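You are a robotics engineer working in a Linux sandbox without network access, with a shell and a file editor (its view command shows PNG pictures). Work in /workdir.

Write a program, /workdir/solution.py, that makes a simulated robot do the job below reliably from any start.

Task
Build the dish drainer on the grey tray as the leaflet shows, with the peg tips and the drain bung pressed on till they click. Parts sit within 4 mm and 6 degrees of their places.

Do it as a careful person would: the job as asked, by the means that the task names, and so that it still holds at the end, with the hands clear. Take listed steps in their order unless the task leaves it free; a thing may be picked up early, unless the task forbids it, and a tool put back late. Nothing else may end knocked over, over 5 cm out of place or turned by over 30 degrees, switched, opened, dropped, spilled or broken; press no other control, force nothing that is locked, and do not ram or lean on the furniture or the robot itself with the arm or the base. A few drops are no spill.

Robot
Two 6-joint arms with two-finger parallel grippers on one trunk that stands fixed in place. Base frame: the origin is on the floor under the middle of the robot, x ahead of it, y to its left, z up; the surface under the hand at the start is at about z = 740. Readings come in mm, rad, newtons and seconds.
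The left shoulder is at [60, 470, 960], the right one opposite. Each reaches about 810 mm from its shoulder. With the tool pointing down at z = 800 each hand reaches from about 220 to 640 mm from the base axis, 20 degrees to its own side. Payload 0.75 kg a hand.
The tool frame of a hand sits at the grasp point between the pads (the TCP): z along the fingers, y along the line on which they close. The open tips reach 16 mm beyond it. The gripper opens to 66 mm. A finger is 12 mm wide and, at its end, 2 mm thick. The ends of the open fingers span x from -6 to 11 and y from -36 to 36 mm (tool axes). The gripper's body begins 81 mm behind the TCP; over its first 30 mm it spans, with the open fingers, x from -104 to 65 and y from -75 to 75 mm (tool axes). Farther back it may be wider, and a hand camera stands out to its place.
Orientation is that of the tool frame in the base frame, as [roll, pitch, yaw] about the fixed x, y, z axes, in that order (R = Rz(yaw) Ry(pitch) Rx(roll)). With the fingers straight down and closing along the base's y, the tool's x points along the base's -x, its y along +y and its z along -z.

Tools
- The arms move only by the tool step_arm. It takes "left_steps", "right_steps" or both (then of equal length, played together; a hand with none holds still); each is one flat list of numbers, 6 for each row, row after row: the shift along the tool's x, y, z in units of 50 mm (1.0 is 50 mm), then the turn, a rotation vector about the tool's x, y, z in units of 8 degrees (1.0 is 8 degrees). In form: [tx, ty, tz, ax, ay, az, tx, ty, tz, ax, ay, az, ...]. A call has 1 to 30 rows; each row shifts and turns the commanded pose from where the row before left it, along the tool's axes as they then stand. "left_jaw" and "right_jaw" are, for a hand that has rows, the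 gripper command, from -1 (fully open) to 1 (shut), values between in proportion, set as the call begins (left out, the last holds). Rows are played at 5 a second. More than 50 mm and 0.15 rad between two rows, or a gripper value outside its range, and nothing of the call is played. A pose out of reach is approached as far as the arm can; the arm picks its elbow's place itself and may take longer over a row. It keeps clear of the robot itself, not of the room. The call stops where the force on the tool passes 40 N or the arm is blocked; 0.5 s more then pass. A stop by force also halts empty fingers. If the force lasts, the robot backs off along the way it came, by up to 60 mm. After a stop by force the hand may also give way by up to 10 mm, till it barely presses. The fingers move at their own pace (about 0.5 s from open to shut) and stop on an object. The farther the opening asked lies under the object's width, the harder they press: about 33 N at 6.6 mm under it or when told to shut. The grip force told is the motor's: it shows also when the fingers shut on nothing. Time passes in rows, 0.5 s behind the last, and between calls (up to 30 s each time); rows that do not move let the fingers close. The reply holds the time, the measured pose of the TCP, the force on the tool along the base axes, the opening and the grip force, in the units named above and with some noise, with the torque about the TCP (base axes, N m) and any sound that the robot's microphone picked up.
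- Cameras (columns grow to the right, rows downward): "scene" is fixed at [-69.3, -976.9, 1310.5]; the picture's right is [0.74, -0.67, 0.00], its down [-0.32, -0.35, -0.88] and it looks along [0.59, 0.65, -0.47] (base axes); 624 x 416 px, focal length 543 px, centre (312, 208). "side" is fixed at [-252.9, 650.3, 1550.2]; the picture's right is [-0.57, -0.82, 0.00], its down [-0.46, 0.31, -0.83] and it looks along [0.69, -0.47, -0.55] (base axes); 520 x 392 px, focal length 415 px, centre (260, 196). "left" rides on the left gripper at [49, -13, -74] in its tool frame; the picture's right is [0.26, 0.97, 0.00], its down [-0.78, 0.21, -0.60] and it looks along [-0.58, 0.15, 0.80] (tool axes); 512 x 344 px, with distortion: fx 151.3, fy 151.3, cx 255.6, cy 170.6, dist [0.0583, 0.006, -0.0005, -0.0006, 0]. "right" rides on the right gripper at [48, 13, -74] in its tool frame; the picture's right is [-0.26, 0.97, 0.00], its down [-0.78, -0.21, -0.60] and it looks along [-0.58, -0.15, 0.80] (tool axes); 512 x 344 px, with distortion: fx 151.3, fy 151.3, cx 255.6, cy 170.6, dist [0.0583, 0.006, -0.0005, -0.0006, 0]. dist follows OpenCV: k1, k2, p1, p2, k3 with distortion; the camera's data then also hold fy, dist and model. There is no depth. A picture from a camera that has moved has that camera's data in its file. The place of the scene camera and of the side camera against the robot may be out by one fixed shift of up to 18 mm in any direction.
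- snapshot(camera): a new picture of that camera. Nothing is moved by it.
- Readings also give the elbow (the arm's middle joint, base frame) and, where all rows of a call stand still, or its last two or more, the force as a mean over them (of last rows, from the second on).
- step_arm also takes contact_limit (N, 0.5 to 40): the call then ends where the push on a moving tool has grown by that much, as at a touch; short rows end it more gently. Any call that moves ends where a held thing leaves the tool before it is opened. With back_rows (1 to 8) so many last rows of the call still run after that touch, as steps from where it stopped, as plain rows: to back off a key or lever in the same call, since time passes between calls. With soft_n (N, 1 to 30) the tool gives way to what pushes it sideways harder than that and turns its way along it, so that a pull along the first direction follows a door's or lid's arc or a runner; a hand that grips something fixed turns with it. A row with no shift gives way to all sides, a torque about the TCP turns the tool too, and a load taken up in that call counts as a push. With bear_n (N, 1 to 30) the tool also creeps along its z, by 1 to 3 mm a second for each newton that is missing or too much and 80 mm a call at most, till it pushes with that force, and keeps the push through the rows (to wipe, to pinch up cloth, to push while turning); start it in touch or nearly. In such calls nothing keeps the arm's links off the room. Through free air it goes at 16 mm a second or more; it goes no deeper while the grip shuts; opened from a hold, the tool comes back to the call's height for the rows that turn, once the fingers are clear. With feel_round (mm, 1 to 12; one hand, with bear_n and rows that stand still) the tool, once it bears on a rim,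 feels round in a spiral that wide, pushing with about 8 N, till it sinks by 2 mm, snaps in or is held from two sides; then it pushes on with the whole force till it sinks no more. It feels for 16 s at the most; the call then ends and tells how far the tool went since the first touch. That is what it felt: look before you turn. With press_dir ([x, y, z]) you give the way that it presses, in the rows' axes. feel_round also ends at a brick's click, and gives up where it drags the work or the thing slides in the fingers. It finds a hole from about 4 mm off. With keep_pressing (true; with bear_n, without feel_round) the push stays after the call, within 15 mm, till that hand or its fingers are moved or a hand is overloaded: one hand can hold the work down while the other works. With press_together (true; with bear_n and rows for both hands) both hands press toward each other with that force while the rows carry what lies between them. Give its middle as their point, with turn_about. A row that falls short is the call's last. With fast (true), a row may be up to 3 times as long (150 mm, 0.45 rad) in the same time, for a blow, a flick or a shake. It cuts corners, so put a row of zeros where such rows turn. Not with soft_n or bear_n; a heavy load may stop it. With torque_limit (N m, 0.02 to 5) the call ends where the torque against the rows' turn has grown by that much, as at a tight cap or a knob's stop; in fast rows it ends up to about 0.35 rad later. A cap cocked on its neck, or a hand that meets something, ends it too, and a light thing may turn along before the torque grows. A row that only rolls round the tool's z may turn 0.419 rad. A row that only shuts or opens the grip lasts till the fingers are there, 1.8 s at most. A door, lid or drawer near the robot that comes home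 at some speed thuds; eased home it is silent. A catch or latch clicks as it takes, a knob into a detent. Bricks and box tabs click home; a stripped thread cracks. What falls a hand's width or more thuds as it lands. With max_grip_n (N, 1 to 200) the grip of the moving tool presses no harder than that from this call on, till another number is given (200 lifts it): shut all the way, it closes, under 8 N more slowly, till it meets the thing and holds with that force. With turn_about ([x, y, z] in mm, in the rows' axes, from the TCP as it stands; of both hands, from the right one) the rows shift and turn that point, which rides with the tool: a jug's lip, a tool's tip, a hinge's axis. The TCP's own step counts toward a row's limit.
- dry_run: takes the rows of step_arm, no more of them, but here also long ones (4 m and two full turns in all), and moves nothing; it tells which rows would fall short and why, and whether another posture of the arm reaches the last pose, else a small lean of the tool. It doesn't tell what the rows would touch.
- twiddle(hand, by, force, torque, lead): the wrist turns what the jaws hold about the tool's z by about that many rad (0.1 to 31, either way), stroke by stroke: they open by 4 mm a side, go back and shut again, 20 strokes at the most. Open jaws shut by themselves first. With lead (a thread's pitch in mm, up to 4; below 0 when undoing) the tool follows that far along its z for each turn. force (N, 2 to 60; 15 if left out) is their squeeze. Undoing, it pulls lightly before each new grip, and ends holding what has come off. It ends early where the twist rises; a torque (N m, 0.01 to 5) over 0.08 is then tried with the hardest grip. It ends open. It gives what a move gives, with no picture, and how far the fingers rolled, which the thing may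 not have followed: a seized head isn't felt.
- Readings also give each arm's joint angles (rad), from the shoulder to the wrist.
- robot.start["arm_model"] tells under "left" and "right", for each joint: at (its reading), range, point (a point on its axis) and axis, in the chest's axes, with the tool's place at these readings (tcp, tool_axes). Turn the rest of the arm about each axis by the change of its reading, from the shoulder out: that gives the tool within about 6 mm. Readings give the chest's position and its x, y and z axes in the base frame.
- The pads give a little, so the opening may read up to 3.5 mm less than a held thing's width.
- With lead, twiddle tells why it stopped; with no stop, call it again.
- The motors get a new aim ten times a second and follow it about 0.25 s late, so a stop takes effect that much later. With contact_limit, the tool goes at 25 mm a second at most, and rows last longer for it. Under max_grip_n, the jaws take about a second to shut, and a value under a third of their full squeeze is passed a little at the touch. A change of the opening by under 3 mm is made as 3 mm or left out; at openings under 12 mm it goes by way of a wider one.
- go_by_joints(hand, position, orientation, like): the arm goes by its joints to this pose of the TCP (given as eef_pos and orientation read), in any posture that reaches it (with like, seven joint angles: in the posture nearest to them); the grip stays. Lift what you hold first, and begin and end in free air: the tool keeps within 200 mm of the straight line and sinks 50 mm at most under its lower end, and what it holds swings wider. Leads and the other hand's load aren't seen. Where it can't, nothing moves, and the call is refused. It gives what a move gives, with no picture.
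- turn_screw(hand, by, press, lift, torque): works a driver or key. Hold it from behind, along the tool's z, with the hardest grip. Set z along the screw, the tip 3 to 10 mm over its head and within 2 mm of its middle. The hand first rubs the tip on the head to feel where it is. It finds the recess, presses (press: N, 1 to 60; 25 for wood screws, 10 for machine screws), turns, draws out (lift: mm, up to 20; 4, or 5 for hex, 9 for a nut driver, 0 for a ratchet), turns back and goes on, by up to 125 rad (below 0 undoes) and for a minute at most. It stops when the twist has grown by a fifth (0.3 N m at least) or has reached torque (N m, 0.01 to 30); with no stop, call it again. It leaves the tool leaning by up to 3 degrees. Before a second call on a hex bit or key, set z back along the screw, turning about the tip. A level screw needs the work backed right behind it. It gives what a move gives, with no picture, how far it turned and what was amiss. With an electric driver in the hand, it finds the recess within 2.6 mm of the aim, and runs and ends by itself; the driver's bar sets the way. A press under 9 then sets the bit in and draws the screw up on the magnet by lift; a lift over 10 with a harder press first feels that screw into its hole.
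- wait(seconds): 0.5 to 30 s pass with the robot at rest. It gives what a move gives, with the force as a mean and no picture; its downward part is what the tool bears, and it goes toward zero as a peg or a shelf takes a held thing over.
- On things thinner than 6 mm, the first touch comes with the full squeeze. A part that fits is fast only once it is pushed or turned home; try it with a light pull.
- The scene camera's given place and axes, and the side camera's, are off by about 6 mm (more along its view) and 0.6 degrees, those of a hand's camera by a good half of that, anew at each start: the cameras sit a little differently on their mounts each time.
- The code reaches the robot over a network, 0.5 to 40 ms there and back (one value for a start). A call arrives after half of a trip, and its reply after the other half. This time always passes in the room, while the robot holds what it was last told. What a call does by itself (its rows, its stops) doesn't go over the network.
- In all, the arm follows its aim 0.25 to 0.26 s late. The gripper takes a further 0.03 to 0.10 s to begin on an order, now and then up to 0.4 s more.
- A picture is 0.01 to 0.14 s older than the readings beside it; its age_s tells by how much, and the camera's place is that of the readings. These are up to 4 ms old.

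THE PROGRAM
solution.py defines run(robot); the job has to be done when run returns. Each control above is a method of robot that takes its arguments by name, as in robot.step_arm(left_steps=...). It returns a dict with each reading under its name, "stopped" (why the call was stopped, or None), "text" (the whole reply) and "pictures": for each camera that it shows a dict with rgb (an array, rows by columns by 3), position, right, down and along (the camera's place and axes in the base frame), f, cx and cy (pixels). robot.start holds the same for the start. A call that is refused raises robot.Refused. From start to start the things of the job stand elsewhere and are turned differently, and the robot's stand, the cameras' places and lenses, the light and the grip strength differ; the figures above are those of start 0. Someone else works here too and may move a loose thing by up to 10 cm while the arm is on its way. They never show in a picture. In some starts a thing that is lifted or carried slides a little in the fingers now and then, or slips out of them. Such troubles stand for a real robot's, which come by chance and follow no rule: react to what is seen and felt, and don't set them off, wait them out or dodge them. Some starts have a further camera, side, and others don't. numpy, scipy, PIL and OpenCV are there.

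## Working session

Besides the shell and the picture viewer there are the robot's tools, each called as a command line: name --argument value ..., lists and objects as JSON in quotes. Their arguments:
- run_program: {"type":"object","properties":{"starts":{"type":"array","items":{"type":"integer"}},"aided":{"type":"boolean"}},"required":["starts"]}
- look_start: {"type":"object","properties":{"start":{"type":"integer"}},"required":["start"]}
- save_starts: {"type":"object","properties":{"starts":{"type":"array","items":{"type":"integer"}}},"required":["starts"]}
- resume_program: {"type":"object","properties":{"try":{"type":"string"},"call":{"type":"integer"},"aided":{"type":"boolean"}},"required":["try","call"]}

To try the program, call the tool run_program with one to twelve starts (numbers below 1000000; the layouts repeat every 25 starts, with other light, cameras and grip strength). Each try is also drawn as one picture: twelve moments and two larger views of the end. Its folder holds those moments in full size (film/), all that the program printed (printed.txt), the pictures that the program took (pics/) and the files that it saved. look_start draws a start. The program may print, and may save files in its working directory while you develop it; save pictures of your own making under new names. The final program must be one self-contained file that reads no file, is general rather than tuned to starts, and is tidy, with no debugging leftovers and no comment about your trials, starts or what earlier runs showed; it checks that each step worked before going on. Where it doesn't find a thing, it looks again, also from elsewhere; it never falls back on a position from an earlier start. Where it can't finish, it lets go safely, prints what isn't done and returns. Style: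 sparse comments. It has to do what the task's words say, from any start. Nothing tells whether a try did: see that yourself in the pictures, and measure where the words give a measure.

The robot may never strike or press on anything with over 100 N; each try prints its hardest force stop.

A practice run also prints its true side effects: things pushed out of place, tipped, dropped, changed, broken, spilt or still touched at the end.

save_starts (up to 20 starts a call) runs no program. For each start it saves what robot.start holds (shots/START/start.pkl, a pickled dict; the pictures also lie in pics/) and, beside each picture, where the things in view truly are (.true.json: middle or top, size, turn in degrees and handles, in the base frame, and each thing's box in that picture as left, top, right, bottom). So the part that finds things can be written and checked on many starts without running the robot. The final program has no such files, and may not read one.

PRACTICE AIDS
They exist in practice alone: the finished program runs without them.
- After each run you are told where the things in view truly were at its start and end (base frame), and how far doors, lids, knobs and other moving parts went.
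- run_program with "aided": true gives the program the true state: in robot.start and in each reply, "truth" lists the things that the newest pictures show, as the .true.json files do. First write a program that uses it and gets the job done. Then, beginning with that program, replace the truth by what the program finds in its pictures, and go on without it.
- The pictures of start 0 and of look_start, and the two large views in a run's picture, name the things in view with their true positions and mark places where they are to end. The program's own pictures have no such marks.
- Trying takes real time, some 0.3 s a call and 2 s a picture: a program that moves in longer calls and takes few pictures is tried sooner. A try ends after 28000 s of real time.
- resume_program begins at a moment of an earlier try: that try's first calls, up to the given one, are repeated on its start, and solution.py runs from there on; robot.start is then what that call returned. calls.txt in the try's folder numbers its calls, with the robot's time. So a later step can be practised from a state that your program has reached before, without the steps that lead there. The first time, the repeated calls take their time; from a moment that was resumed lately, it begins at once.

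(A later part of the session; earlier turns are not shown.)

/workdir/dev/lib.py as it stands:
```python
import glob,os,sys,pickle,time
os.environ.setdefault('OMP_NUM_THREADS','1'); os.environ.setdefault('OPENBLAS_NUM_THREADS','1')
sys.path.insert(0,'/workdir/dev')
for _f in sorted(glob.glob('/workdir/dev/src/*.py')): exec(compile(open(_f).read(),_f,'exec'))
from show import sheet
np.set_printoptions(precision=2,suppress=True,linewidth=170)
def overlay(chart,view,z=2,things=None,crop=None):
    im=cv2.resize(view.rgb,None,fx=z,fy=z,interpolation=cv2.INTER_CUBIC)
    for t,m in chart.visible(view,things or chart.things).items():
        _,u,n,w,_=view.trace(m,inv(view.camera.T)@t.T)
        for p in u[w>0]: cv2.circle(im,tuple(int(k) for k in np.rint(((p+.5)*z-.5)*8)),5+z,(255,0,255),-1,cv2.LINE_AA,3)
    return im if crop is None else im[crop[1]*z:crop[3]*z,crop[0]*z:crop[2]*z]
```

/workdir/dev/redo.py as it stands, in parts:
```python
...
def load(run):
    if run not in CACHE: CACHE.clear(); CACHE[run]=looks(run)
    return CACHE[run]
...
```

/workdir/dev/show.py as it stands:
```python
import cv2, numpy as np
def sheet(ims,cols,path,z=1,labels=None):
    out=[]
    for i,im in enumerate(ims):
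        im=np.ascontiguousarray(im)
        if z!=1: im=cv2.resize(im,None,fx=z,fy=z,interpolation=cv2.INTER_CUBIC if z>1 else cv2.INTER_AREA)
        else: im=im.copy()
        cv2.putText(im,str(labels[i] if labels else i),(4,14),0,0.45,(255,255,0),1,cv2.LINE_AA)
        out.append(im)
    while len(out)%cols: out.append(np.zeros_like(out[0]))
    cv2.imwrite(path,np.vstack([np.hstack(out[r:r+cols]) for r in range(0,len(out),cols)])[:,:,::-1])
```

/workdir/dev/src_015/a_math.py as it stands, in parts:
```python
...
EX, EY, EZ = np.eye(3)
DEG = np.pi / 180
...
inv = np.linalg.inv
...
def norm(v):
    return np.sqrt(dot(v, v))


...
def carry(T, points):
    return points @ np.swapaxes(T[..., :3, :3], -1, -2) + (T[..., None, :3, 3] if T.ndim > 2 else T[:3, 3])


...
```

```bash
cd /workdir; cat > dev/h25.py <<'E'
# deviation of the real grip from the planned one at the first hover, and the tries it took
import sys; sys.path.insert(0,'/workdir/dev')
from lib import *
kind=sys.argv[1]; out=[]
for run in sys.argv[2:]:
    s,log=pickle.load(open(run+'/log.pkl','rb')); cur=None; ideal={}
    for l in log:
        if l[0]!='note': continue
        if l[2]=='look': st=l[4]
        if l[2]=='plan':
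            cur=l[3]==kind and 'stop' not in l[4] and 'passing' not in l[4]; arm=l[4]['arm']; n=0; g=l[4]['grip']
            if st['arms'][arm]['held'] is None: ideal[arm]=g
            if 'passing' in l[4]: ideal[l[4]['passing']['taker']]=l[4]['passing']['grip']
        if not cur: continue
        if l[2]=='near':
            n+=1
            if n==1:
                A=st['arms'][arm]; g=ideal.get(arm,g); X=inv(A['T'])@st['things'][A['held']][1]; P=EZ*g['depth']; I=inv(g['T'])
                ang=np.arccos(np.clip(X[:3,2]@I[:3,2],-1,1))/DEG; p0=carry(inv(I),P); d=carry(X,p0)-P; pinch=carry(inv(X),P)
        if l[2] in('released','setback'):
            if n: out.append(f"{run[5:8]}_{run[14:]}:{l[1]} z{p0[2]:.0f}->{pinch[2]:.1f} d({d[0]:.1f},{d[2]:.1f}) a{ang:.0f} n{n}{'' if l[2]=='released' else ' FAIL'}")
            cur=None
print(' | '.join(out))
E
for k in bung tip peg; do echo $k; python dev/h25.py $k runs/014_start* runs/015_start*; done
```

```text
bung
014_103:919 z7->7.2 d(1.5,1.8) a3 n1 | 014_106:1009 z18->19.7 d(-2.5,2.3) a2 n1 FAIL | 014_106:1060 z18->19.4 d(-3.9,2.0) a2 n1 FAIL | 014_106:1111 z18->19.2 d(-1.4,1.7) a1 n1 | 014_112:659 z18->16.2 d(-1.8,-1.3) a1 n1 | 014_123:995 z18->17.5 d(-0.1,0.0) a3 n1 | 015_125:928 z18->16.5 d(0.8,-1.0) a2 n2 | 015_131:1117 z18->17.4 d(0.6,-0.1) a2 n1 | 015_136:974 z18->18.9 d(-2.3,0.9) a2 n2 | 015_141:1155 z18->17.3 d(-0.5,-0.3) a1 n2 | 015_143:796 z18->22.7 d(-0.2,5.2) a4 n8 FAIL | 015_145:809 z18->16.9 d(0.3,-0.6) a2 n2
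tip
014_103:730 z8->8.7 d(-1.0,0.4) a0 n2 | 014_103:768 z8->8.9 d(-0.9,0.9) a1 n1 | 014_103:808 z8->9.8 d(-1.4,2.2) a1 n1 FAIL | 014_103:860 z8->8.0 d(-0.7,0.0) a1 n1 | 014_106:893 z11->12.5 d(0.6,1.4) a1 n1 | 014_106:937 z11->12.9 d(1.6,1.2) a1 n2 | 014_106:971 z8->12.1 d(-5.5,1.6) a1 n1 | 014_108:934 z8->9.3 d(-1.5,2.3) a1 n2 | 014_108:966 z8->10.3 d(0.4,2.4) a0 n1 | 014_110:1076 z8->9.2 d(-2.4,1.8) a2 n3 | 014_110:1108 z8->8.2 d(-0.2,0.2) a1 n1 | 014_110:1143 z8->8.2 d(-0.1,0.2) a1 n1 | 014_112:557 z8->7.4 d(1.2,-0.6) a0 n1 | 014_112:590 z8->8.0 d(-0.0,-0.0) a1 n1 | 014_112:626 z8->7.8 d(-0.2,-0.4) a1 n1 | 014_118:712 z8->7.5 d(-0.4,-0.4) a1 n8 FAIL | 014_121:870 z11->11.9 d(-0.2,1.1) a0 n2 | 014_121:949 z8->8.3 d(0.7,-0.2) a2 n8 FAIL | 014_121:1033 z11->11.2 d(-2.0,1.4) a0 n2 | 014_121:1114 z8->8.2 d(-1.4,1.7) a0 n8 FAIL | 014_121:1210 z8->8.4 d(-0.0,0.7) a1 n8 FAIL | 014_123:865 z8->9.9 d(-1.4,1.9) a1 n1 | 014_123:905 z8->8.7 d(-2.1,1.3) a1 n2 | 014_123:939 z8->9.3 d(-2.4,2.0) a2 n1 | 015_125:806 z8->8.7 d(-0.6,0.5) a1 n2 | 015_125:849 z8->7.2 d(-0.7,-0.7) a1 n1 | 015_125:887 z8->9.2 d(1.6,1.8) a4 n1 | 015_131:993 z8->9.3 d(0.4,1.3) a1 n1 | 015_131:1031 z8->8.6 d(2.3,2.0) a1 n1 | 015_131:1073 z8->9.3 d(-0.9,1.0) a3 n1 | 015_135:1023 z8->6.6 d(3.0,-0.4) a3 n1 | 015_135:1076 z8->7.7 d(-2.1,-0.3) a2 n2 FAIL | 015_135:1143 z8->8.5 d(-2.8,0.4) a2 n1 FAIL | 015_136:813 z8->8.0 d(1.6,-0.5) a3 n1 | 015_136:851 z8->10.0 d(-3.8,-0.9) a1 n1 | 015_136:918 z8->8.2 d(-1.7,-0.2) a1 n1 | 015_141:1028 z8->9.4 d(-3.1,1.1) a5 n1 | 015_141:1066 z8->8.4 d(-1.6,0.5) a4 n1 | 015_141:1109 z8->12.2 d(-0.6,4.1) a2 n1 | 015_143:628 z8->9.5 d(-1.9,0.5) a3 n1 | 015_143:668 z8->7.8 d(-0.5,-0.9) a2 n1 | 015_143:706 z8->4.7 d(-2.4,-3.4) a3 n1 | 015_145:677 z8->4.4 d(-1.2,-3.6) a1 n1 | 015_145:715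 z8->8.0 d(0.4,-0.0) a1 n1 | 015_145:758 z8->8.5 d(-2.5,-0.2) a1 n1
peg
014_103:615 z44->43.0 d(-0.5,-0.9) a1 n1 | 014_103:651 z44->44.0 d(-1.3,0.8) a1 n1 | 014_103:692 z44->46.1 d(0.2,2.4) a1 n1 | 014_106:715 z44->45.7 d(1.1,1.3) a1 n1 | 014_106:749 z72->69.2 d(-2.3,-1.7) a1 n1 | 014_106:785 z72->71.2 d(-1.6,0.4) a1 n1 | 014_108:781 z72->72.5 d(0.3,0.3) a0 n1 | 014_108:824 z44->41.8 d(2.1,-1.0) a2 n1 | 014_108:889 z102->101.7 d(-0.2,-0.3) a1 n1 | 014_110:953 z44->43.5 d(-0.9,-0.3) a0 n1 | 014_110:987 z44->43.3 d(0.0,-0.8) a1 n1 | 014_110:1023 z44->46.2 d(2.0,1.4) a0 n1 | 014_112:452 z44->42.9 d(0.6,-1.3) a1 n1 | 014_112:487 z44->43.6 d(0.1,-0.5) a0 n1 | 014_112:525 z44->44.6 d(-0.2,0.8) a1 n1 | 014_118:522 z44->44.6 d(0.1,0.6) a0 n1 | 014_118:556 z44->43.7 d(-0.6,-0.0) a0 n1 | 014_118:594 z44->44.2 d(0.2,0.1) a0 n1 | 014_121:727 z72->72.2 d(-0.2,0.3) a1 n1 | 014_121:769 z72->69.7 d(-1.3,-2.0) a1 n1 | 014_121:823 z102->99.7 d(-3.6,0.5) a1 n1 | 014_123:707 z44->42.5 d(-1.9,-0.6) a0 n1 | 014_123:764 z102->102.5 d(0.4,0.3) a1 n1 | 014_123:831 z102->103.6 d(1.3,0.9) a1 n1 | 015_125:685 z44->43.7 d(-0.1,-0.3) a1 n1 | 015_125:723 z44->45.1 d(0.1,1.2) a1 n1 | 015_125:761 z72->70.3 d(-0.8,-1.5) a1 n1 | 015_131:767 z44->44.2 d(-1.4,1.0) a3 n1 | 015_131:841 z72->73.9 d(1.3,1.4) a2 n3 | 015_131:881 z72->70.2 d(-1.1,-1.4) a1 n1 | 015_135:910 z44->43.4 d(-1.1,-0.3) a1 n1 | 015_135:946 z44->44.6 d(0.9,0.2) a1 n1 | 015_135:987 z44->43.0 d(-1.3,-0.4) a1 n1 | 015_136:670 z72->73.4 d(1.5,0.5) a1 n1 | 015_136:725 z102->102.0 d(-1.6,1.7) a2 n1 | 015_136:778 z102->101.2 d(-0.9,-0.2) a0 n1 | 015_141:915 z44->44.7 d(-1.0,1.0) a1 n1 | 015_141:949 z44->43.5 d(-0.2,-0.5) a3 n1 | 015_141:990 z44->45.9 d(0.5,1.9) a4 n1 | 015_143:467 z44->42.9 d(0.4,-1.2) a1 n1 | 015_143:501 z44->43.7 d(-0.8,0.1) a1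 n1 | 015_143:535 z44->42.6 d(-1.9,-0.5) a2 n1 | 015_145:535 z44->43.6 d(0.7,-0.6) a0 n1 | 015_145:575 z44->43.8 d(1.0,-0.8) a1 n1 | 015_145:637 z72->71.2 d(0.5,-1.7) a0 n2 | 015_149:1085 z44->44.1 d(9.2,-4.1) a10 n8 FAIL | 015_149:1186 z44->43.1 d(6.8,-4.3) a12 n8 FAIL
```

```bash
cd /workdir; cat > dev/h26.py <<'E'
# quality of the peg under a held tip in the own camera's looks near the seat
import sys; sys.path.insert(0,'/workdir/dev')
from lib import *
for run in sys.argv[1:]:
    s,log=pickle.load(open(run+'/log.pkl','rb')); out=[]
    for l in log:
        if l[0]=='note' and l[2]=='look':
            st=l[4]; A=st['arms'][l[3]]
            if A['held'] is not None and st['things'][A['held']][0]=='tip':
                P=st['things'][A['held']][1][:3,3]
                for k,T,m,sh in st['things']:
                    if k=='peg' and norm(carry(T,EZ*125)-P)<14: out.append(f'{m*sh/.58/(sh+3):.2f}/{sh:.0f}')
    print(run[5:8],run[14:],*out[:24])
E
python dev/h26.py runs/014_start* runs/015_start*
```

```text
014 103 0.60/6 0.57/4 0.55/6 0.48/26 0.72/17 0.61/41 0.85/32 0.61/22 0.77/17
014 106 0.79/45 0.62/44 0.85/69 0.66/62 0.86/61 0.58/2 0.00/0
014 108 0.72/67 0.70/64 0.76/63 0.72/68 0.71/66
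014 110 0.71/45 0.53/40 0.94/31 0.93/33 0.70/25 0.99/18 0.63/23 0.93/18
014 112 0.65/26 0.79/18 0.91/41 0.83/39 0.00/0 0.00/0
014 118 1.02/41 0.85/45 0.93/45 0.93/47 0.92/45 0.94/47 1.01/45 1.01/46 0.99/45
014 121 0.93/68 0.72/63 0.89/61 0.87/78 0.79/73 0.79/72 1.01/70 0.84/72 0.87/72 0.84/74 1.04/70 0.88/74 0.87/64 0.84/62 1.13/60 0.83/78 0.66/75 0.63/75 0.68/72 0.64/74 0.67/73 0.64/73 0.68/74 0.67/73
014 123 0.76/19 0.80/18 0.50/45 0.60/37 0.89/34 0.85/44 0.77/40
015 125 0.85/8 0.82/8 0.88/8 0.74/19 0.95/20 0.57/9 0.47/4
015 131 0.82/42 0.83/47 0.00/0 0.00/0 0.52/7 0.56/11
015 135 0.59/7 0.54/2 0.61/23 0.87/17 0.82/16 0.26/27 0.30/24
015 136 0.59/39 0.69/40 0.37/3 0.54/5 0.58/5 0.48/5
015 138
015 141 0.81/19 0.95/25 0.75/20 0.92/23 0.49/4 0.32/6
015 143 0.00/0 0.00/0 0.26/10 0.46/6 0.84/16 0.87/18
015 145 0.76/27 0.68/21 0.93/23 1.04/20 0.75/6 0.78/6
015 146
015 149
```

```bash
cd /workdir; wc -l dev/src/*; cat dev/src/i_plan.py
```

```text
    83 dev/src/a_math.py
   235 dev/src/b_shapes.py
   383 dev/src/c_vision.py
    80 dev/src/d_links.py
   100 dev/src/e_find.py
   173 dev/src/f_arm.py
    31 dev/src/g_solid.py
   195 dev/src/h_world.py
   299 dev/src/i_plan.py
   224 dev/src/j_moves.py
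   442 dev/src/k_job.py
  2245 total
PLAY = 13.0
BACK = pose(-EZ * 45)
NEVER = 1e3
CRUISE_Z = 850
WAYS = [(pose([EZ * up, -EZ * back]), wanted, most) for up, back, wanted, most in (
    (0, 0, 5, NEVER), (0, 20, 7, NEVER), (20, 0, 10, NEVER), (0, 45, 12, NEVER), (60, 0, 18, 4), (50, 45, 18, 4))]


@functools.lru_cache(None)
def hand_solid(opening):
    return Solid(hand_parts(opening))


def blindness(arm, kind, grip):
    """How far out, in mm, the foot of a thing that is held so may still be after a look."""
    marks, mount, pinch = SHAPES[kind].marks, arm.camera.local, EZ * grip.depth
    back = inv(grip.T @ mount)
    seen, pixels, normals, weight, _ = arm.lens.trace(marks, back)
    weight *= ~hidden(0 * EZ, seen, hand_parts(grip.width, inv(mount), 2)[1:] + [placed(kind, back, -0.3)])
    push = arm.lens.pushes(seen, pixels, normals) @ mount[:3, :3].T
    rows = np.hstack([push, cross(carry(mount, seen) - pinch, push)])
    rows -= weight @ rows / (weight.sum() + 3)
    cov = inv(np.diag(1 / np.square([2, 0.5, 2, 0.04, 0.06, 0.04])) + rows.T * weight @ rows / 1.6 ** 2)
    feet = carry(inv(grip.T), marks[marks[:, 2] < 1, :3][::4]) - pinch
    moves = [grip.T[:2, :3] @ np.hstack([np.eye(3), cross(np.eye(3), foot).T]) for foot in feet]
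    return np.sqrt(max(np.trace(move @ cov @ move.T) for move in moves))


def clumsiness(arm, kind, grip):
    """The cost of a grip for fitting a thing: its foot has to be seen, and a push must not turn it in the fingers."""
    if 'rail' in kind:
        return 0
    lever = norm(carry(grip.T, EZ * grip.depth)[:2])
    eye = (grip.T @ arm.camera.local)[:3, 3]
    flat = max(1 - abs(eye[1]) / 24, 0) if kind == 'hoop' else max(0.8 - unit(eye)[2], 0) * (kind in SNAPPING)
    return min(12 * max(blindness(arm, kind, grip) - (0.65 if kind == 'hoop' else 1.25), 0) ** 2, 30) + (lever / 22) ** 2 + 8 * flat


@functools.lru_cache(None)
def usual_clumsiness(arm, kind):
    return [clumsiness(arm, kind, grip) for grip in GRIPS[kind]]


def make_grips(kind, depth, spots, rolls, leans, plays=(PLAY,)):
    """Ways to pinch a thing. A spot is a point, the axis round which the hand may roll, the width there and a cost."""
    grips, body = [], Solid([placed(kind, pose())])
    for (point, axis, width, cost), roll, lean, play in itertools.product(spots, rolls, leans, plays):
        T = pose(point, np.multiply(axis, roll * DEG)) @ pose(turn=EY * lean * DEG) @ DOWN @ pose(-EZ * depth)
        opening = min(width + play, OPEN)
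        if min(body.gap(hand_solid(opening), T @ pose(-EZ * back)) for back in (0, 15)) > 1.5 and body.gap(hand_solid(width), T) > -1:
            slant = min(abs(lean), 180 - abs(lean))
            cost += (PLAY - play) / 3 + (slant / (45 if kind in SNAPPING else 60)) ** 2 + max(lean, 0) / 60 * (lean < 90) + (kind == 'hoop') * (roll / 35) ** 2
            grips.append(SimpleNamespace(T=T, width=width, opening=opening, cost=cost, depth=depth))
    return grips


def round_grips(kind, depth, *spots):
    return make_grips(kind, depth, [(EZ * z, EX, width, cost) for z, width, cost in spots], [0], range(-165, 181, 15),
                      (PLAY, PLAY / 2) if kind in SNAPPING else (PLAY,))


def rail_grips(kind, width, height):
    return [grip for depth, cost in ((9, 0), (13, 1), (17.5, 2.5)) for grip in make_grips(
        kind, depth, [((x, 0, height / 2), EX, width, cost + (x / 45) ** 2) for x in (0, -30, 30, -60, 60)],
        (0, 90, 180, 270), range(-45, 46, 15))]


HOOP_SPOTS = [((0, 0, 88), EX, 6, 0)] + [spot for side in (1, -1) for spot in (
    ((18 * side, 0, 88), EX, 6, 1.0), ((41.2 * side, 0, 81.2), unit(EX - EZ * side), 6, 1.5), ((48 * side, 0, 52), EZ, 6, 1.5))]
GRIPS = {'hoop rail': rail_grips('hoop rail', 22, 22), 'peg rail': rail_grips('peg rail', 26, 24),
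         'hoop': make_grips('hoop', 7, HOOP_SPOTS, (0, -20, 20, -40, 40, -60, 60), range(-75, 76, 15))
         + make_grips('hoop', 14.8, HOOP_SPOTS, (-90, 90), range(-45, 46, 15)),
         'peg': round_grips('peg', 9, (102, 12, 0.8), (72, 12, 0.4), (44, 12, 0)) + round_grips('peg', 12, (85, 12, 3), (50, 12, 3)),
         'tip': round_grips('tip', 11, (8, 20, 0), (11, 20, 0.6)), 'bung': round_grips('bung', 11.5, (17.5, 12, 0), (7, 24, 3)),
         'cup': round_grips('cup', 8, (56, 56, 0), (40, 56, 0.3)), 'strainer': round_grips('strainer', 11, (84, 16, 0))}
TURNS = {kind: pose(turn=EZ * np.linspace(0, FULL, 2 if kind in ('hoop', 'hoop rail', 'peg rail') else 24, endpoint=False)[:, None])
         for kind in GRIPS}
MEETINGS = pose(np.array(list(itertools.product((340, 420), (-50, 0, 50), (950, 1010))))[np.arange(900) % 12],
                Rotation.random(900, random_state=1).as_rotvec())
MAT_SPOTS = np.array([(x, y, 0.0) for x in range(-215, 40, 35) for y in range(-700, 100, 35)])
HOLDER_SPOTS = np.array([(-87, y, 22.0) for y in (-70, 0, 70)])
STOPS = {kind: [(ways[0][0], yaw) for yaw in ((0, np.pi / 2) if 'rail' in kind else (0,))]
         + [(ways[-1][0], yaw) for yaw in (np.arange(4) * np.pi / 2 if kind in SNAPPING else ())] for kind, ways in RESTS.items()}


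STANDPOINTS = np.array([(bearing, slope, distance, bearing + turn, lean) for bearing, slope, distance, turn, lean in itertools.product(
    range(0, 360, 20), (12, 26, 40), (140, 180, 230, 290), (-25, 0, 25), (25, 45, 65)) if 55 < slope + lean < 95])
SIGHTS = np.array([hand_pose(0 * EZ, 0, 90 - slope, bearing)[:3, 2] * distance for bearing, slope, distance, _, _ in STANDPOINTS])
GAZES = np.array([hand_pose(0 * EZ, yaw, lean, yaw) for _, _, _, yaw, lean in STANDPOINTS])


def nearest_turn(thing, T):
    """The turn about its own axis that leaves a thing as it is and brings pose T nearest to its pose."""
    yaw = np.arctan2(*(inv(T) @ thing.T)[1::-1, 0])
    return pose(turn=EZ * (yaw if len(TURNS[thing.kind]) > 2 else np.pi * np.round(yaw / np.pi)))


def strain(arm, tools):
    """How awkward tool poses are for an arm; NEVER if it cannot take them."""
    links = arm.links
    q = links.solve(tools)
    reach = norm(tools[..., :3, 3] - tools[..., :3, 2] * links.palm - links.shoulder)
    spare = np.minimum(q - links.low, links.high - q).min(-1)
    cost = (np.maximum(reach - 520, 0) / 60) ** 2 + (np.maximum(0.5 - spare, 0) / 0.35) ** 2 + 0.1 * q[..., 3] ** 2 + 0.04 * q[..., 5] ** 2
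    return np.where((reach < 597) & (spare > 0.1), cost + (np.maximum(reach - 585, 0) / 6) ** 2, NEVER)


def loaded(arm, opening):
    return Solid(hand_parts(opening) + ([placed(arm.held.kind, arm.held.local)] if arm.held else []))


def present_grip(arm):
    return SimpleNamespace(**{**vars(arm.grip), 'T': inv(arm.held.local)})


def crowding(gap, wanted=5, most=NEVER):
    return most if gap < 1.2 else 1.25 * max(1 - gap / wanted, 0) ** 2


def raised(T, height):
    return pose(EZ * height) @ T


class Planner(World):
    """Finds grips, hand-overs and routes that keep clear of everything."""
    whim = 0  # chance share in the costs, so that a failed plan is not made again

    def scene(self, arm=None, without=()):
        """All that the arm could touch; with no arm, all but the hands and their loads."""
        loads = [a.held for a in self.arms if arm in (a, None)]
        things = [t for t in self.things if t.margin < 0 and t not in loads and t not in without and not t.lost]
        hands = [part for other in self.arms if arm not in (other, None) for part in other.parts()]
        return Solid(things + hands + [placed('room', self.mat.T), placed('stand', pose())])

    def offers(self, arm, thing, T, rise, grips=None, besides=0):
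        """For each grip on the thing at pose T: what it costs the arm, besides other costs, and the tool's best pose."""
        grips, scene = grips or GRIPS[thing.kind], self.scene(without=[thing])
        tools = T @ TURNS[thing.kind] @ np.array([grip.T for grip in grips])[:, None]
        awkward = np.max([strain(arm, t) for t in (tools, tools @ BACK, raised(tools, rise))], 0) + NEVER * (tools[..., 2, 2] > -0.2)
        awkward += np.reshape(besides, (-1, 1))
        costs, best = np.full(len(grips), NEVER), tools[:, 0].copy()
        for i, grip in enumerate(grips):
            for j in np.argsort(awkward[i]):
                tool, cost = tools[i, j], awkward[i, j]
                if cost >= costs[i]:
                    break
                for way, wanted, most in WAYS:
                    if cost < costs[i]:
                        cost += crowding(scene.gap(hand_solid(grip.opening), way[0] @ tool @ way[1]), wanted, most)
                if cost < costs[i]:
                    costs[i], best[i] = cost, tool
        return costs + [grip.cost for grip in grips] + self.whim * self.random.random(len(grips)), best

    def passes(self, kind, giver, holds, giving, taking):
        """Yields hand-overs, cheapest pairs of grips first: cost, the giver's grip's number, and how the thing is passed."""
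        grips, turns, scene = GRIPS[kind], TURNS[kind][::1 + (len(TURNS[kind]) > 2)], self.scene()
        taker = self.other(giver)
        mine, theirs = np.argsort(giving)[:min((giving < NEVER).sum(), 60)], np.argsort(taking)[:min((taking < NEVER).sum(), 60)]
        if not len(mine) or not len(theirs):
            return
        between = inv(np.array([holds[i].T for i in mine]))[:, None, None] @ turns @ np.array([grips[k].T for k in theirs])[:, None]
        costs = giving[mine, None, None] + taking[theirs, None] + 2 * np.maximum(between[..., 2, 2] + 0.3, 0) ** 2
        costs += NEVER * (between[..., 2, 2] > 0.5)
        for flat in np.argsort(costs, axis=None)[:min((costs < NEVER).sum(), 1500)]:
            at = np.unravel_index(flat, costs.shape)
            i, k = mine[at[0]], theirs[at[1]]
            gap = hand_solid(holds[i].opening).gap(hand_solid(grips[k].opening), between[at])
            if gap < 3:
                continue
            first = MEETINGS @ pose(-between[at][:3, 3] / 2)
            second = first @ between[at]
            awkward = sum(np.maximum(strain(arm, t), strain(arm, t @ BACK)) for arm, t in ((giver, first), (taker, second)))
            awkward += 0.5 * (1 - (first @ inv(holds[i].T))[:, 2, 2])
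            for j in np.argsort(awkward)[:min((awkward < NEVER).sum(), 4)]:
                load = Solid(hand_parts(OPEN) + [placed(kind, inv(holds[i].T))])
                if min(scene.gap(load, first[j]), scene.gap(hand_solid(OPEN), second[j])) > 25:
                    passing = SimpleNamespace(taker=taker, grip=grips[k], giving=first[j], taking=second[j])
                    yield costs[at] + awkward[j] + max(14 - gap, 0) ** 2 / 60, i, passing
                    break

    def setting(self, arm, thing, goal, rise, grips=None):
        """As offers, for a goal into which the thing has to be fitted."""
        besides = [clumsiness(arm, thing.kind, grip) for grip in grips] if grips else usual_clumsiness(arm, thing.kind)
        return self.offers(arm, thing, goal, rise, grips, besides)[0]

    def plan(self, thing, goal, rise):
        """The cheapest way to get the thing to the goal: who takes it how, and a first hand-over or stop if needed."""
        setting = {arm: self.setting(arm, thing, goal, rise) for arm in self.arms}
        holder = next((arm for arm in self.arms if arm.held is thing), None)
        starts = [SimpleNamespace(arm=holder, grips=[present_grip(holder)], costs=np.zeros(1), tools=[holder.T])] if holder else [
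            SimpleNamespace(arm=arm, grips=GRIPS[thing.kind], costs=costs, tools=tools)
            for arm in self.arms for costs, tools in [self.offers(arm, thing, thing.T, 30)] if costs.min() < NEVER]
        best = SimpleNamespace(cost=NEVER)
        for enough, ways in ((0, self.straight), (5, self.passed), (9, self.relayed), (20, self.passed_twice), (40, self.cleared)):
            for start in starts if best.cost > enough else ():
                for cost, i, more in ways(thing, start, goal, rise, setting):
                    if cost < best.cost:
                        best = SimpleNamespace(cost=cost, arm=start.arm, grip=start.grips[i], tool=start.tools[i], **more)
        return best if best.cost < NEVER else None

    def straight(self, thing, start, goal, rise, setting):
        arm = start.arm
        onward = self.setting(arm, thing, goal, rise, start.grips) + 12 * arm.misses if arm.held else setting[arm]
        yield (start.costs + onward).min(), np.argmin(start.costs + onward), {}

    def passed(self, thing, start, goal, rise, setting):
        other = self.other(start.arm)
        if thing.kind not in ('tip', 'bung'):
            for cost, i, passing in itertools.islice(self.passes(thing.kind, start.arm, start.grips, start.costs, setting[other]), 20):
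                yield cost + 3, i, dict(passing=passing)

    def passed_twice(self, thing, start, goal, rise, setting):
        own = np.array([grip.cost for grip in GRIPS[thing.kind]])
        if thing.kind not in ('tip', 'bung'):
            for cost, i, passing in itertools.islice(self.passes(thing.kind, start.arm, start.grips, start.costs, own), 12):
                for back in itertools.islice(self.passes(thing.kind, passing.taker, [passing.grip], np.zeros(1), setting[start.arm]), 1):
                    yield cost + back[0] + 6, i, dict(passing=passing)

    def spots(self, thing):
        """Places on the mat and on the packing block, and the room that the thing would have round it at each."""
        low, high = carry(self.mat.T, MAT_SPOTS), carry(self.holder.T, HOLDER_SPOTS)
        others = Solid(self.known([thing]))
        room = np.r_[others.distance(low + EZ * 3), Solid(self.known([thing, self.holder])).distance(high + EZ * 3)]
        spots = np.vstack([low, high])
        return spots, np.minimum(room, 0.7 * others.distance(spots + EZ * 75)) - norm(np.ptp(thing.shape.probes[:, :2], axis=0)) / 2

    def relayed(self, thing, start, goal, rise, setting):
        """Ways that lay the thing down at a free spot, from where either arm goes on."""
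        spots, room = self.spots(thing)
        for taker in self.arms if thing.kind not in ('hoop', 'peg') else ():
            far = np.max([norm(spots - arm.links.shoulder) for arm in (start.arm, taker)], 0).clip(480) - room.clip(0, 60)
            for j in np.argsort(np.where(room > 25, far, np.inf))[:3] if setting[taker].min() < NEVER else ():
                bearing = np.arctan2(*(spots[j] - taker.links.shoulder)[1::-1])
                for T in [pose(spots[j], EZ * (bearing + yaw)) @ rest for rest, yaw in STOPS[thing.kind]]:
                    costs = self.offers(start.arm, thing, T, 30, start.grips, start.costs)[0]
                    if costs.min() < NEVER:
                        onward = self.offers(taker, thing, T, 30, None, setting[taker])[0]
                        yield costs.min() + onward.min() + 4, np.argmin(costs), dict(stop=T)

    def cleared(self, thing, start, goal, rise, setting):
        """Ways that only get the thing out into the open."""
        spots, room = self.spots(thing)
        far = norm(spots - start.arm.links.shoulder).clip(480) - room.clip(0, 60)
        for j in np.argsort(np.where(room > 15, far, np.inf))[:2] if min(map(min, setting.values())) < NEVER else ():
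            for (rest, _), yaw in itertools.product(RESTS[thing.kind], range(0, 360, 60)):
                T = pose(spots[j], EZ * yaw * DEG) @ rest
                costs = self.offers(start.arm, thing, T, 30, start.grips, start.costs)[0]
                yield costs.min() + 35, np.argmin(costs), dict(stop=T)

    def side_view(self, arm):
        """The pose from which the other hand best sees the foot of what the arm holds move along the arm's own line of sight."""
        viewer, thing, scene = self.other(arm), arm.held, self.scene()
        point, holding = carry(thing.T, EZ * 8), Solid(arm.parts() + [thing])
        across = unit(np.cross(thing.T[:3, 2], point - arm.camera.T[:3, 3]))
        blind = np.cross(across, thing.T[:3, 2])
        tools = pose(point - SIGHTS) @ GAZES @ pose(-viewer.camera.local[:3, 3])
        awkward, hope = 0.4 * strain(viewer, tools), (dot(SIGHTS, SIGHTS) / 150 / (np.abs(SIGHTS @ across) + 1)) ** 2
        best, view = SimpleNamespace(cost=14, tool=None), copy.copy(viewer.lens)
        for i in np.argsort(awkward + hope)[:300]:
            if awkward[i] + hope[i] < best.cost and min(scene.gap(hand_solid(OPEN), tools[i]), holding.gap(hand_solid(OPEN), tools[i]) - 12) > 22:
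                view.camera, view.blockers = SimpleNamespace(T=tools[i] @ viewer.camera.local), arm.parts(4) + hand_parts(OPEN, tools[i], 3)[1:]
                marks = self.visible(view, [thing])[thing]
                seen, pixels, normals, weight, _ = view.trace(marks[marks[:, 2] < 40], inv(view.camera.T) @ thing.T)
                shows = weight @ (view.pushes(seen, pixels, normals) @ (blind @ view.camera.T[:3, :3])) ** 2
                cost = awkward[i] + hope[i] + 3 / (shows + 0.01)
                if cost < best.cost:
                    best = SimpleNamespace(cost=cost, tool=tools[i], i=i, shows=shows)
        self.trace('side', best.cost, *([STANDPOINTS[best.i], best.shows] if best.tool is not None else []))
        return best.tool

    def route(self, arm, goal, opening, care):
        """Joint angles that lead the hand and its load to the goal's, clear of the scene, or None."""
        body, scene, links = loaded(arm, opening), self.scene(arm), arm.links
        ends = links.tool(np.array([arm.q, goal]))
        room = [min(scene.gap(body, T), 25) for T in ends]

        def lowest(tools):
            return (carry(tools, body.probes[:, :3])[..., 2] - body.probes[:, 3]).min(-1)

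        def clear(path):
            tools = links.tool(np.array(path))
            away = norm(tools[:, :3, 3] - ends[:, None, :3, 3])
            aside = norm(tools[:, :2, 3] - ends[:, None, :2, 3])
            high = lowest(tools) > np.minimum((lowest(ends)[:, None] + 0.7 * care * aside - 25).min(0), CRUISE_Z)
            needed = np.minimum((np.array(room)[:, None] + 0.2 * care * (away - 25).clip(0) - 3).min(0), 6 + 16 * care)
            return high.all() and all(scene.gap(body, T) > least for T, least in zip(tools, needed))

        def stops(T, q):
            vias = [(up + back, arm.nearest(raised(T, up) @ pose(-EZ * back)))
                    for up, back in ((50, 0), (40, 50), (100, 0), (90, 70), (160, 30), (140, 120), (230, 100))]
            vias += [(200 + 500 * lift, q - np.eye(6)[1] * lift) for lift in (0.2, 0.45)]
            return [(0, q)] + [(cost, via) for cost, via in vias if strain(arm, links.tool(via)) < NEVER and clear(arm.swing(q, via, 15))]

        if clear(arm.swing(arm.q, goal, 15)):
            return arm.swing(arm.q, goal)
        pairs = itertools.product(stops(ends[0], arm.q), stops(ends[1], goal))
        for (_, a), (_, b) in sorted(pairs, key=lambda pair: pair[0][0] + pair[1][0])[1:]:
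            if clear(arm.swing(a, b, 15)):
                return [q for start, end in ((arm.q, a), (a, b), (b, goal)) if start is not end for q in arm.swing(start, end)]
```

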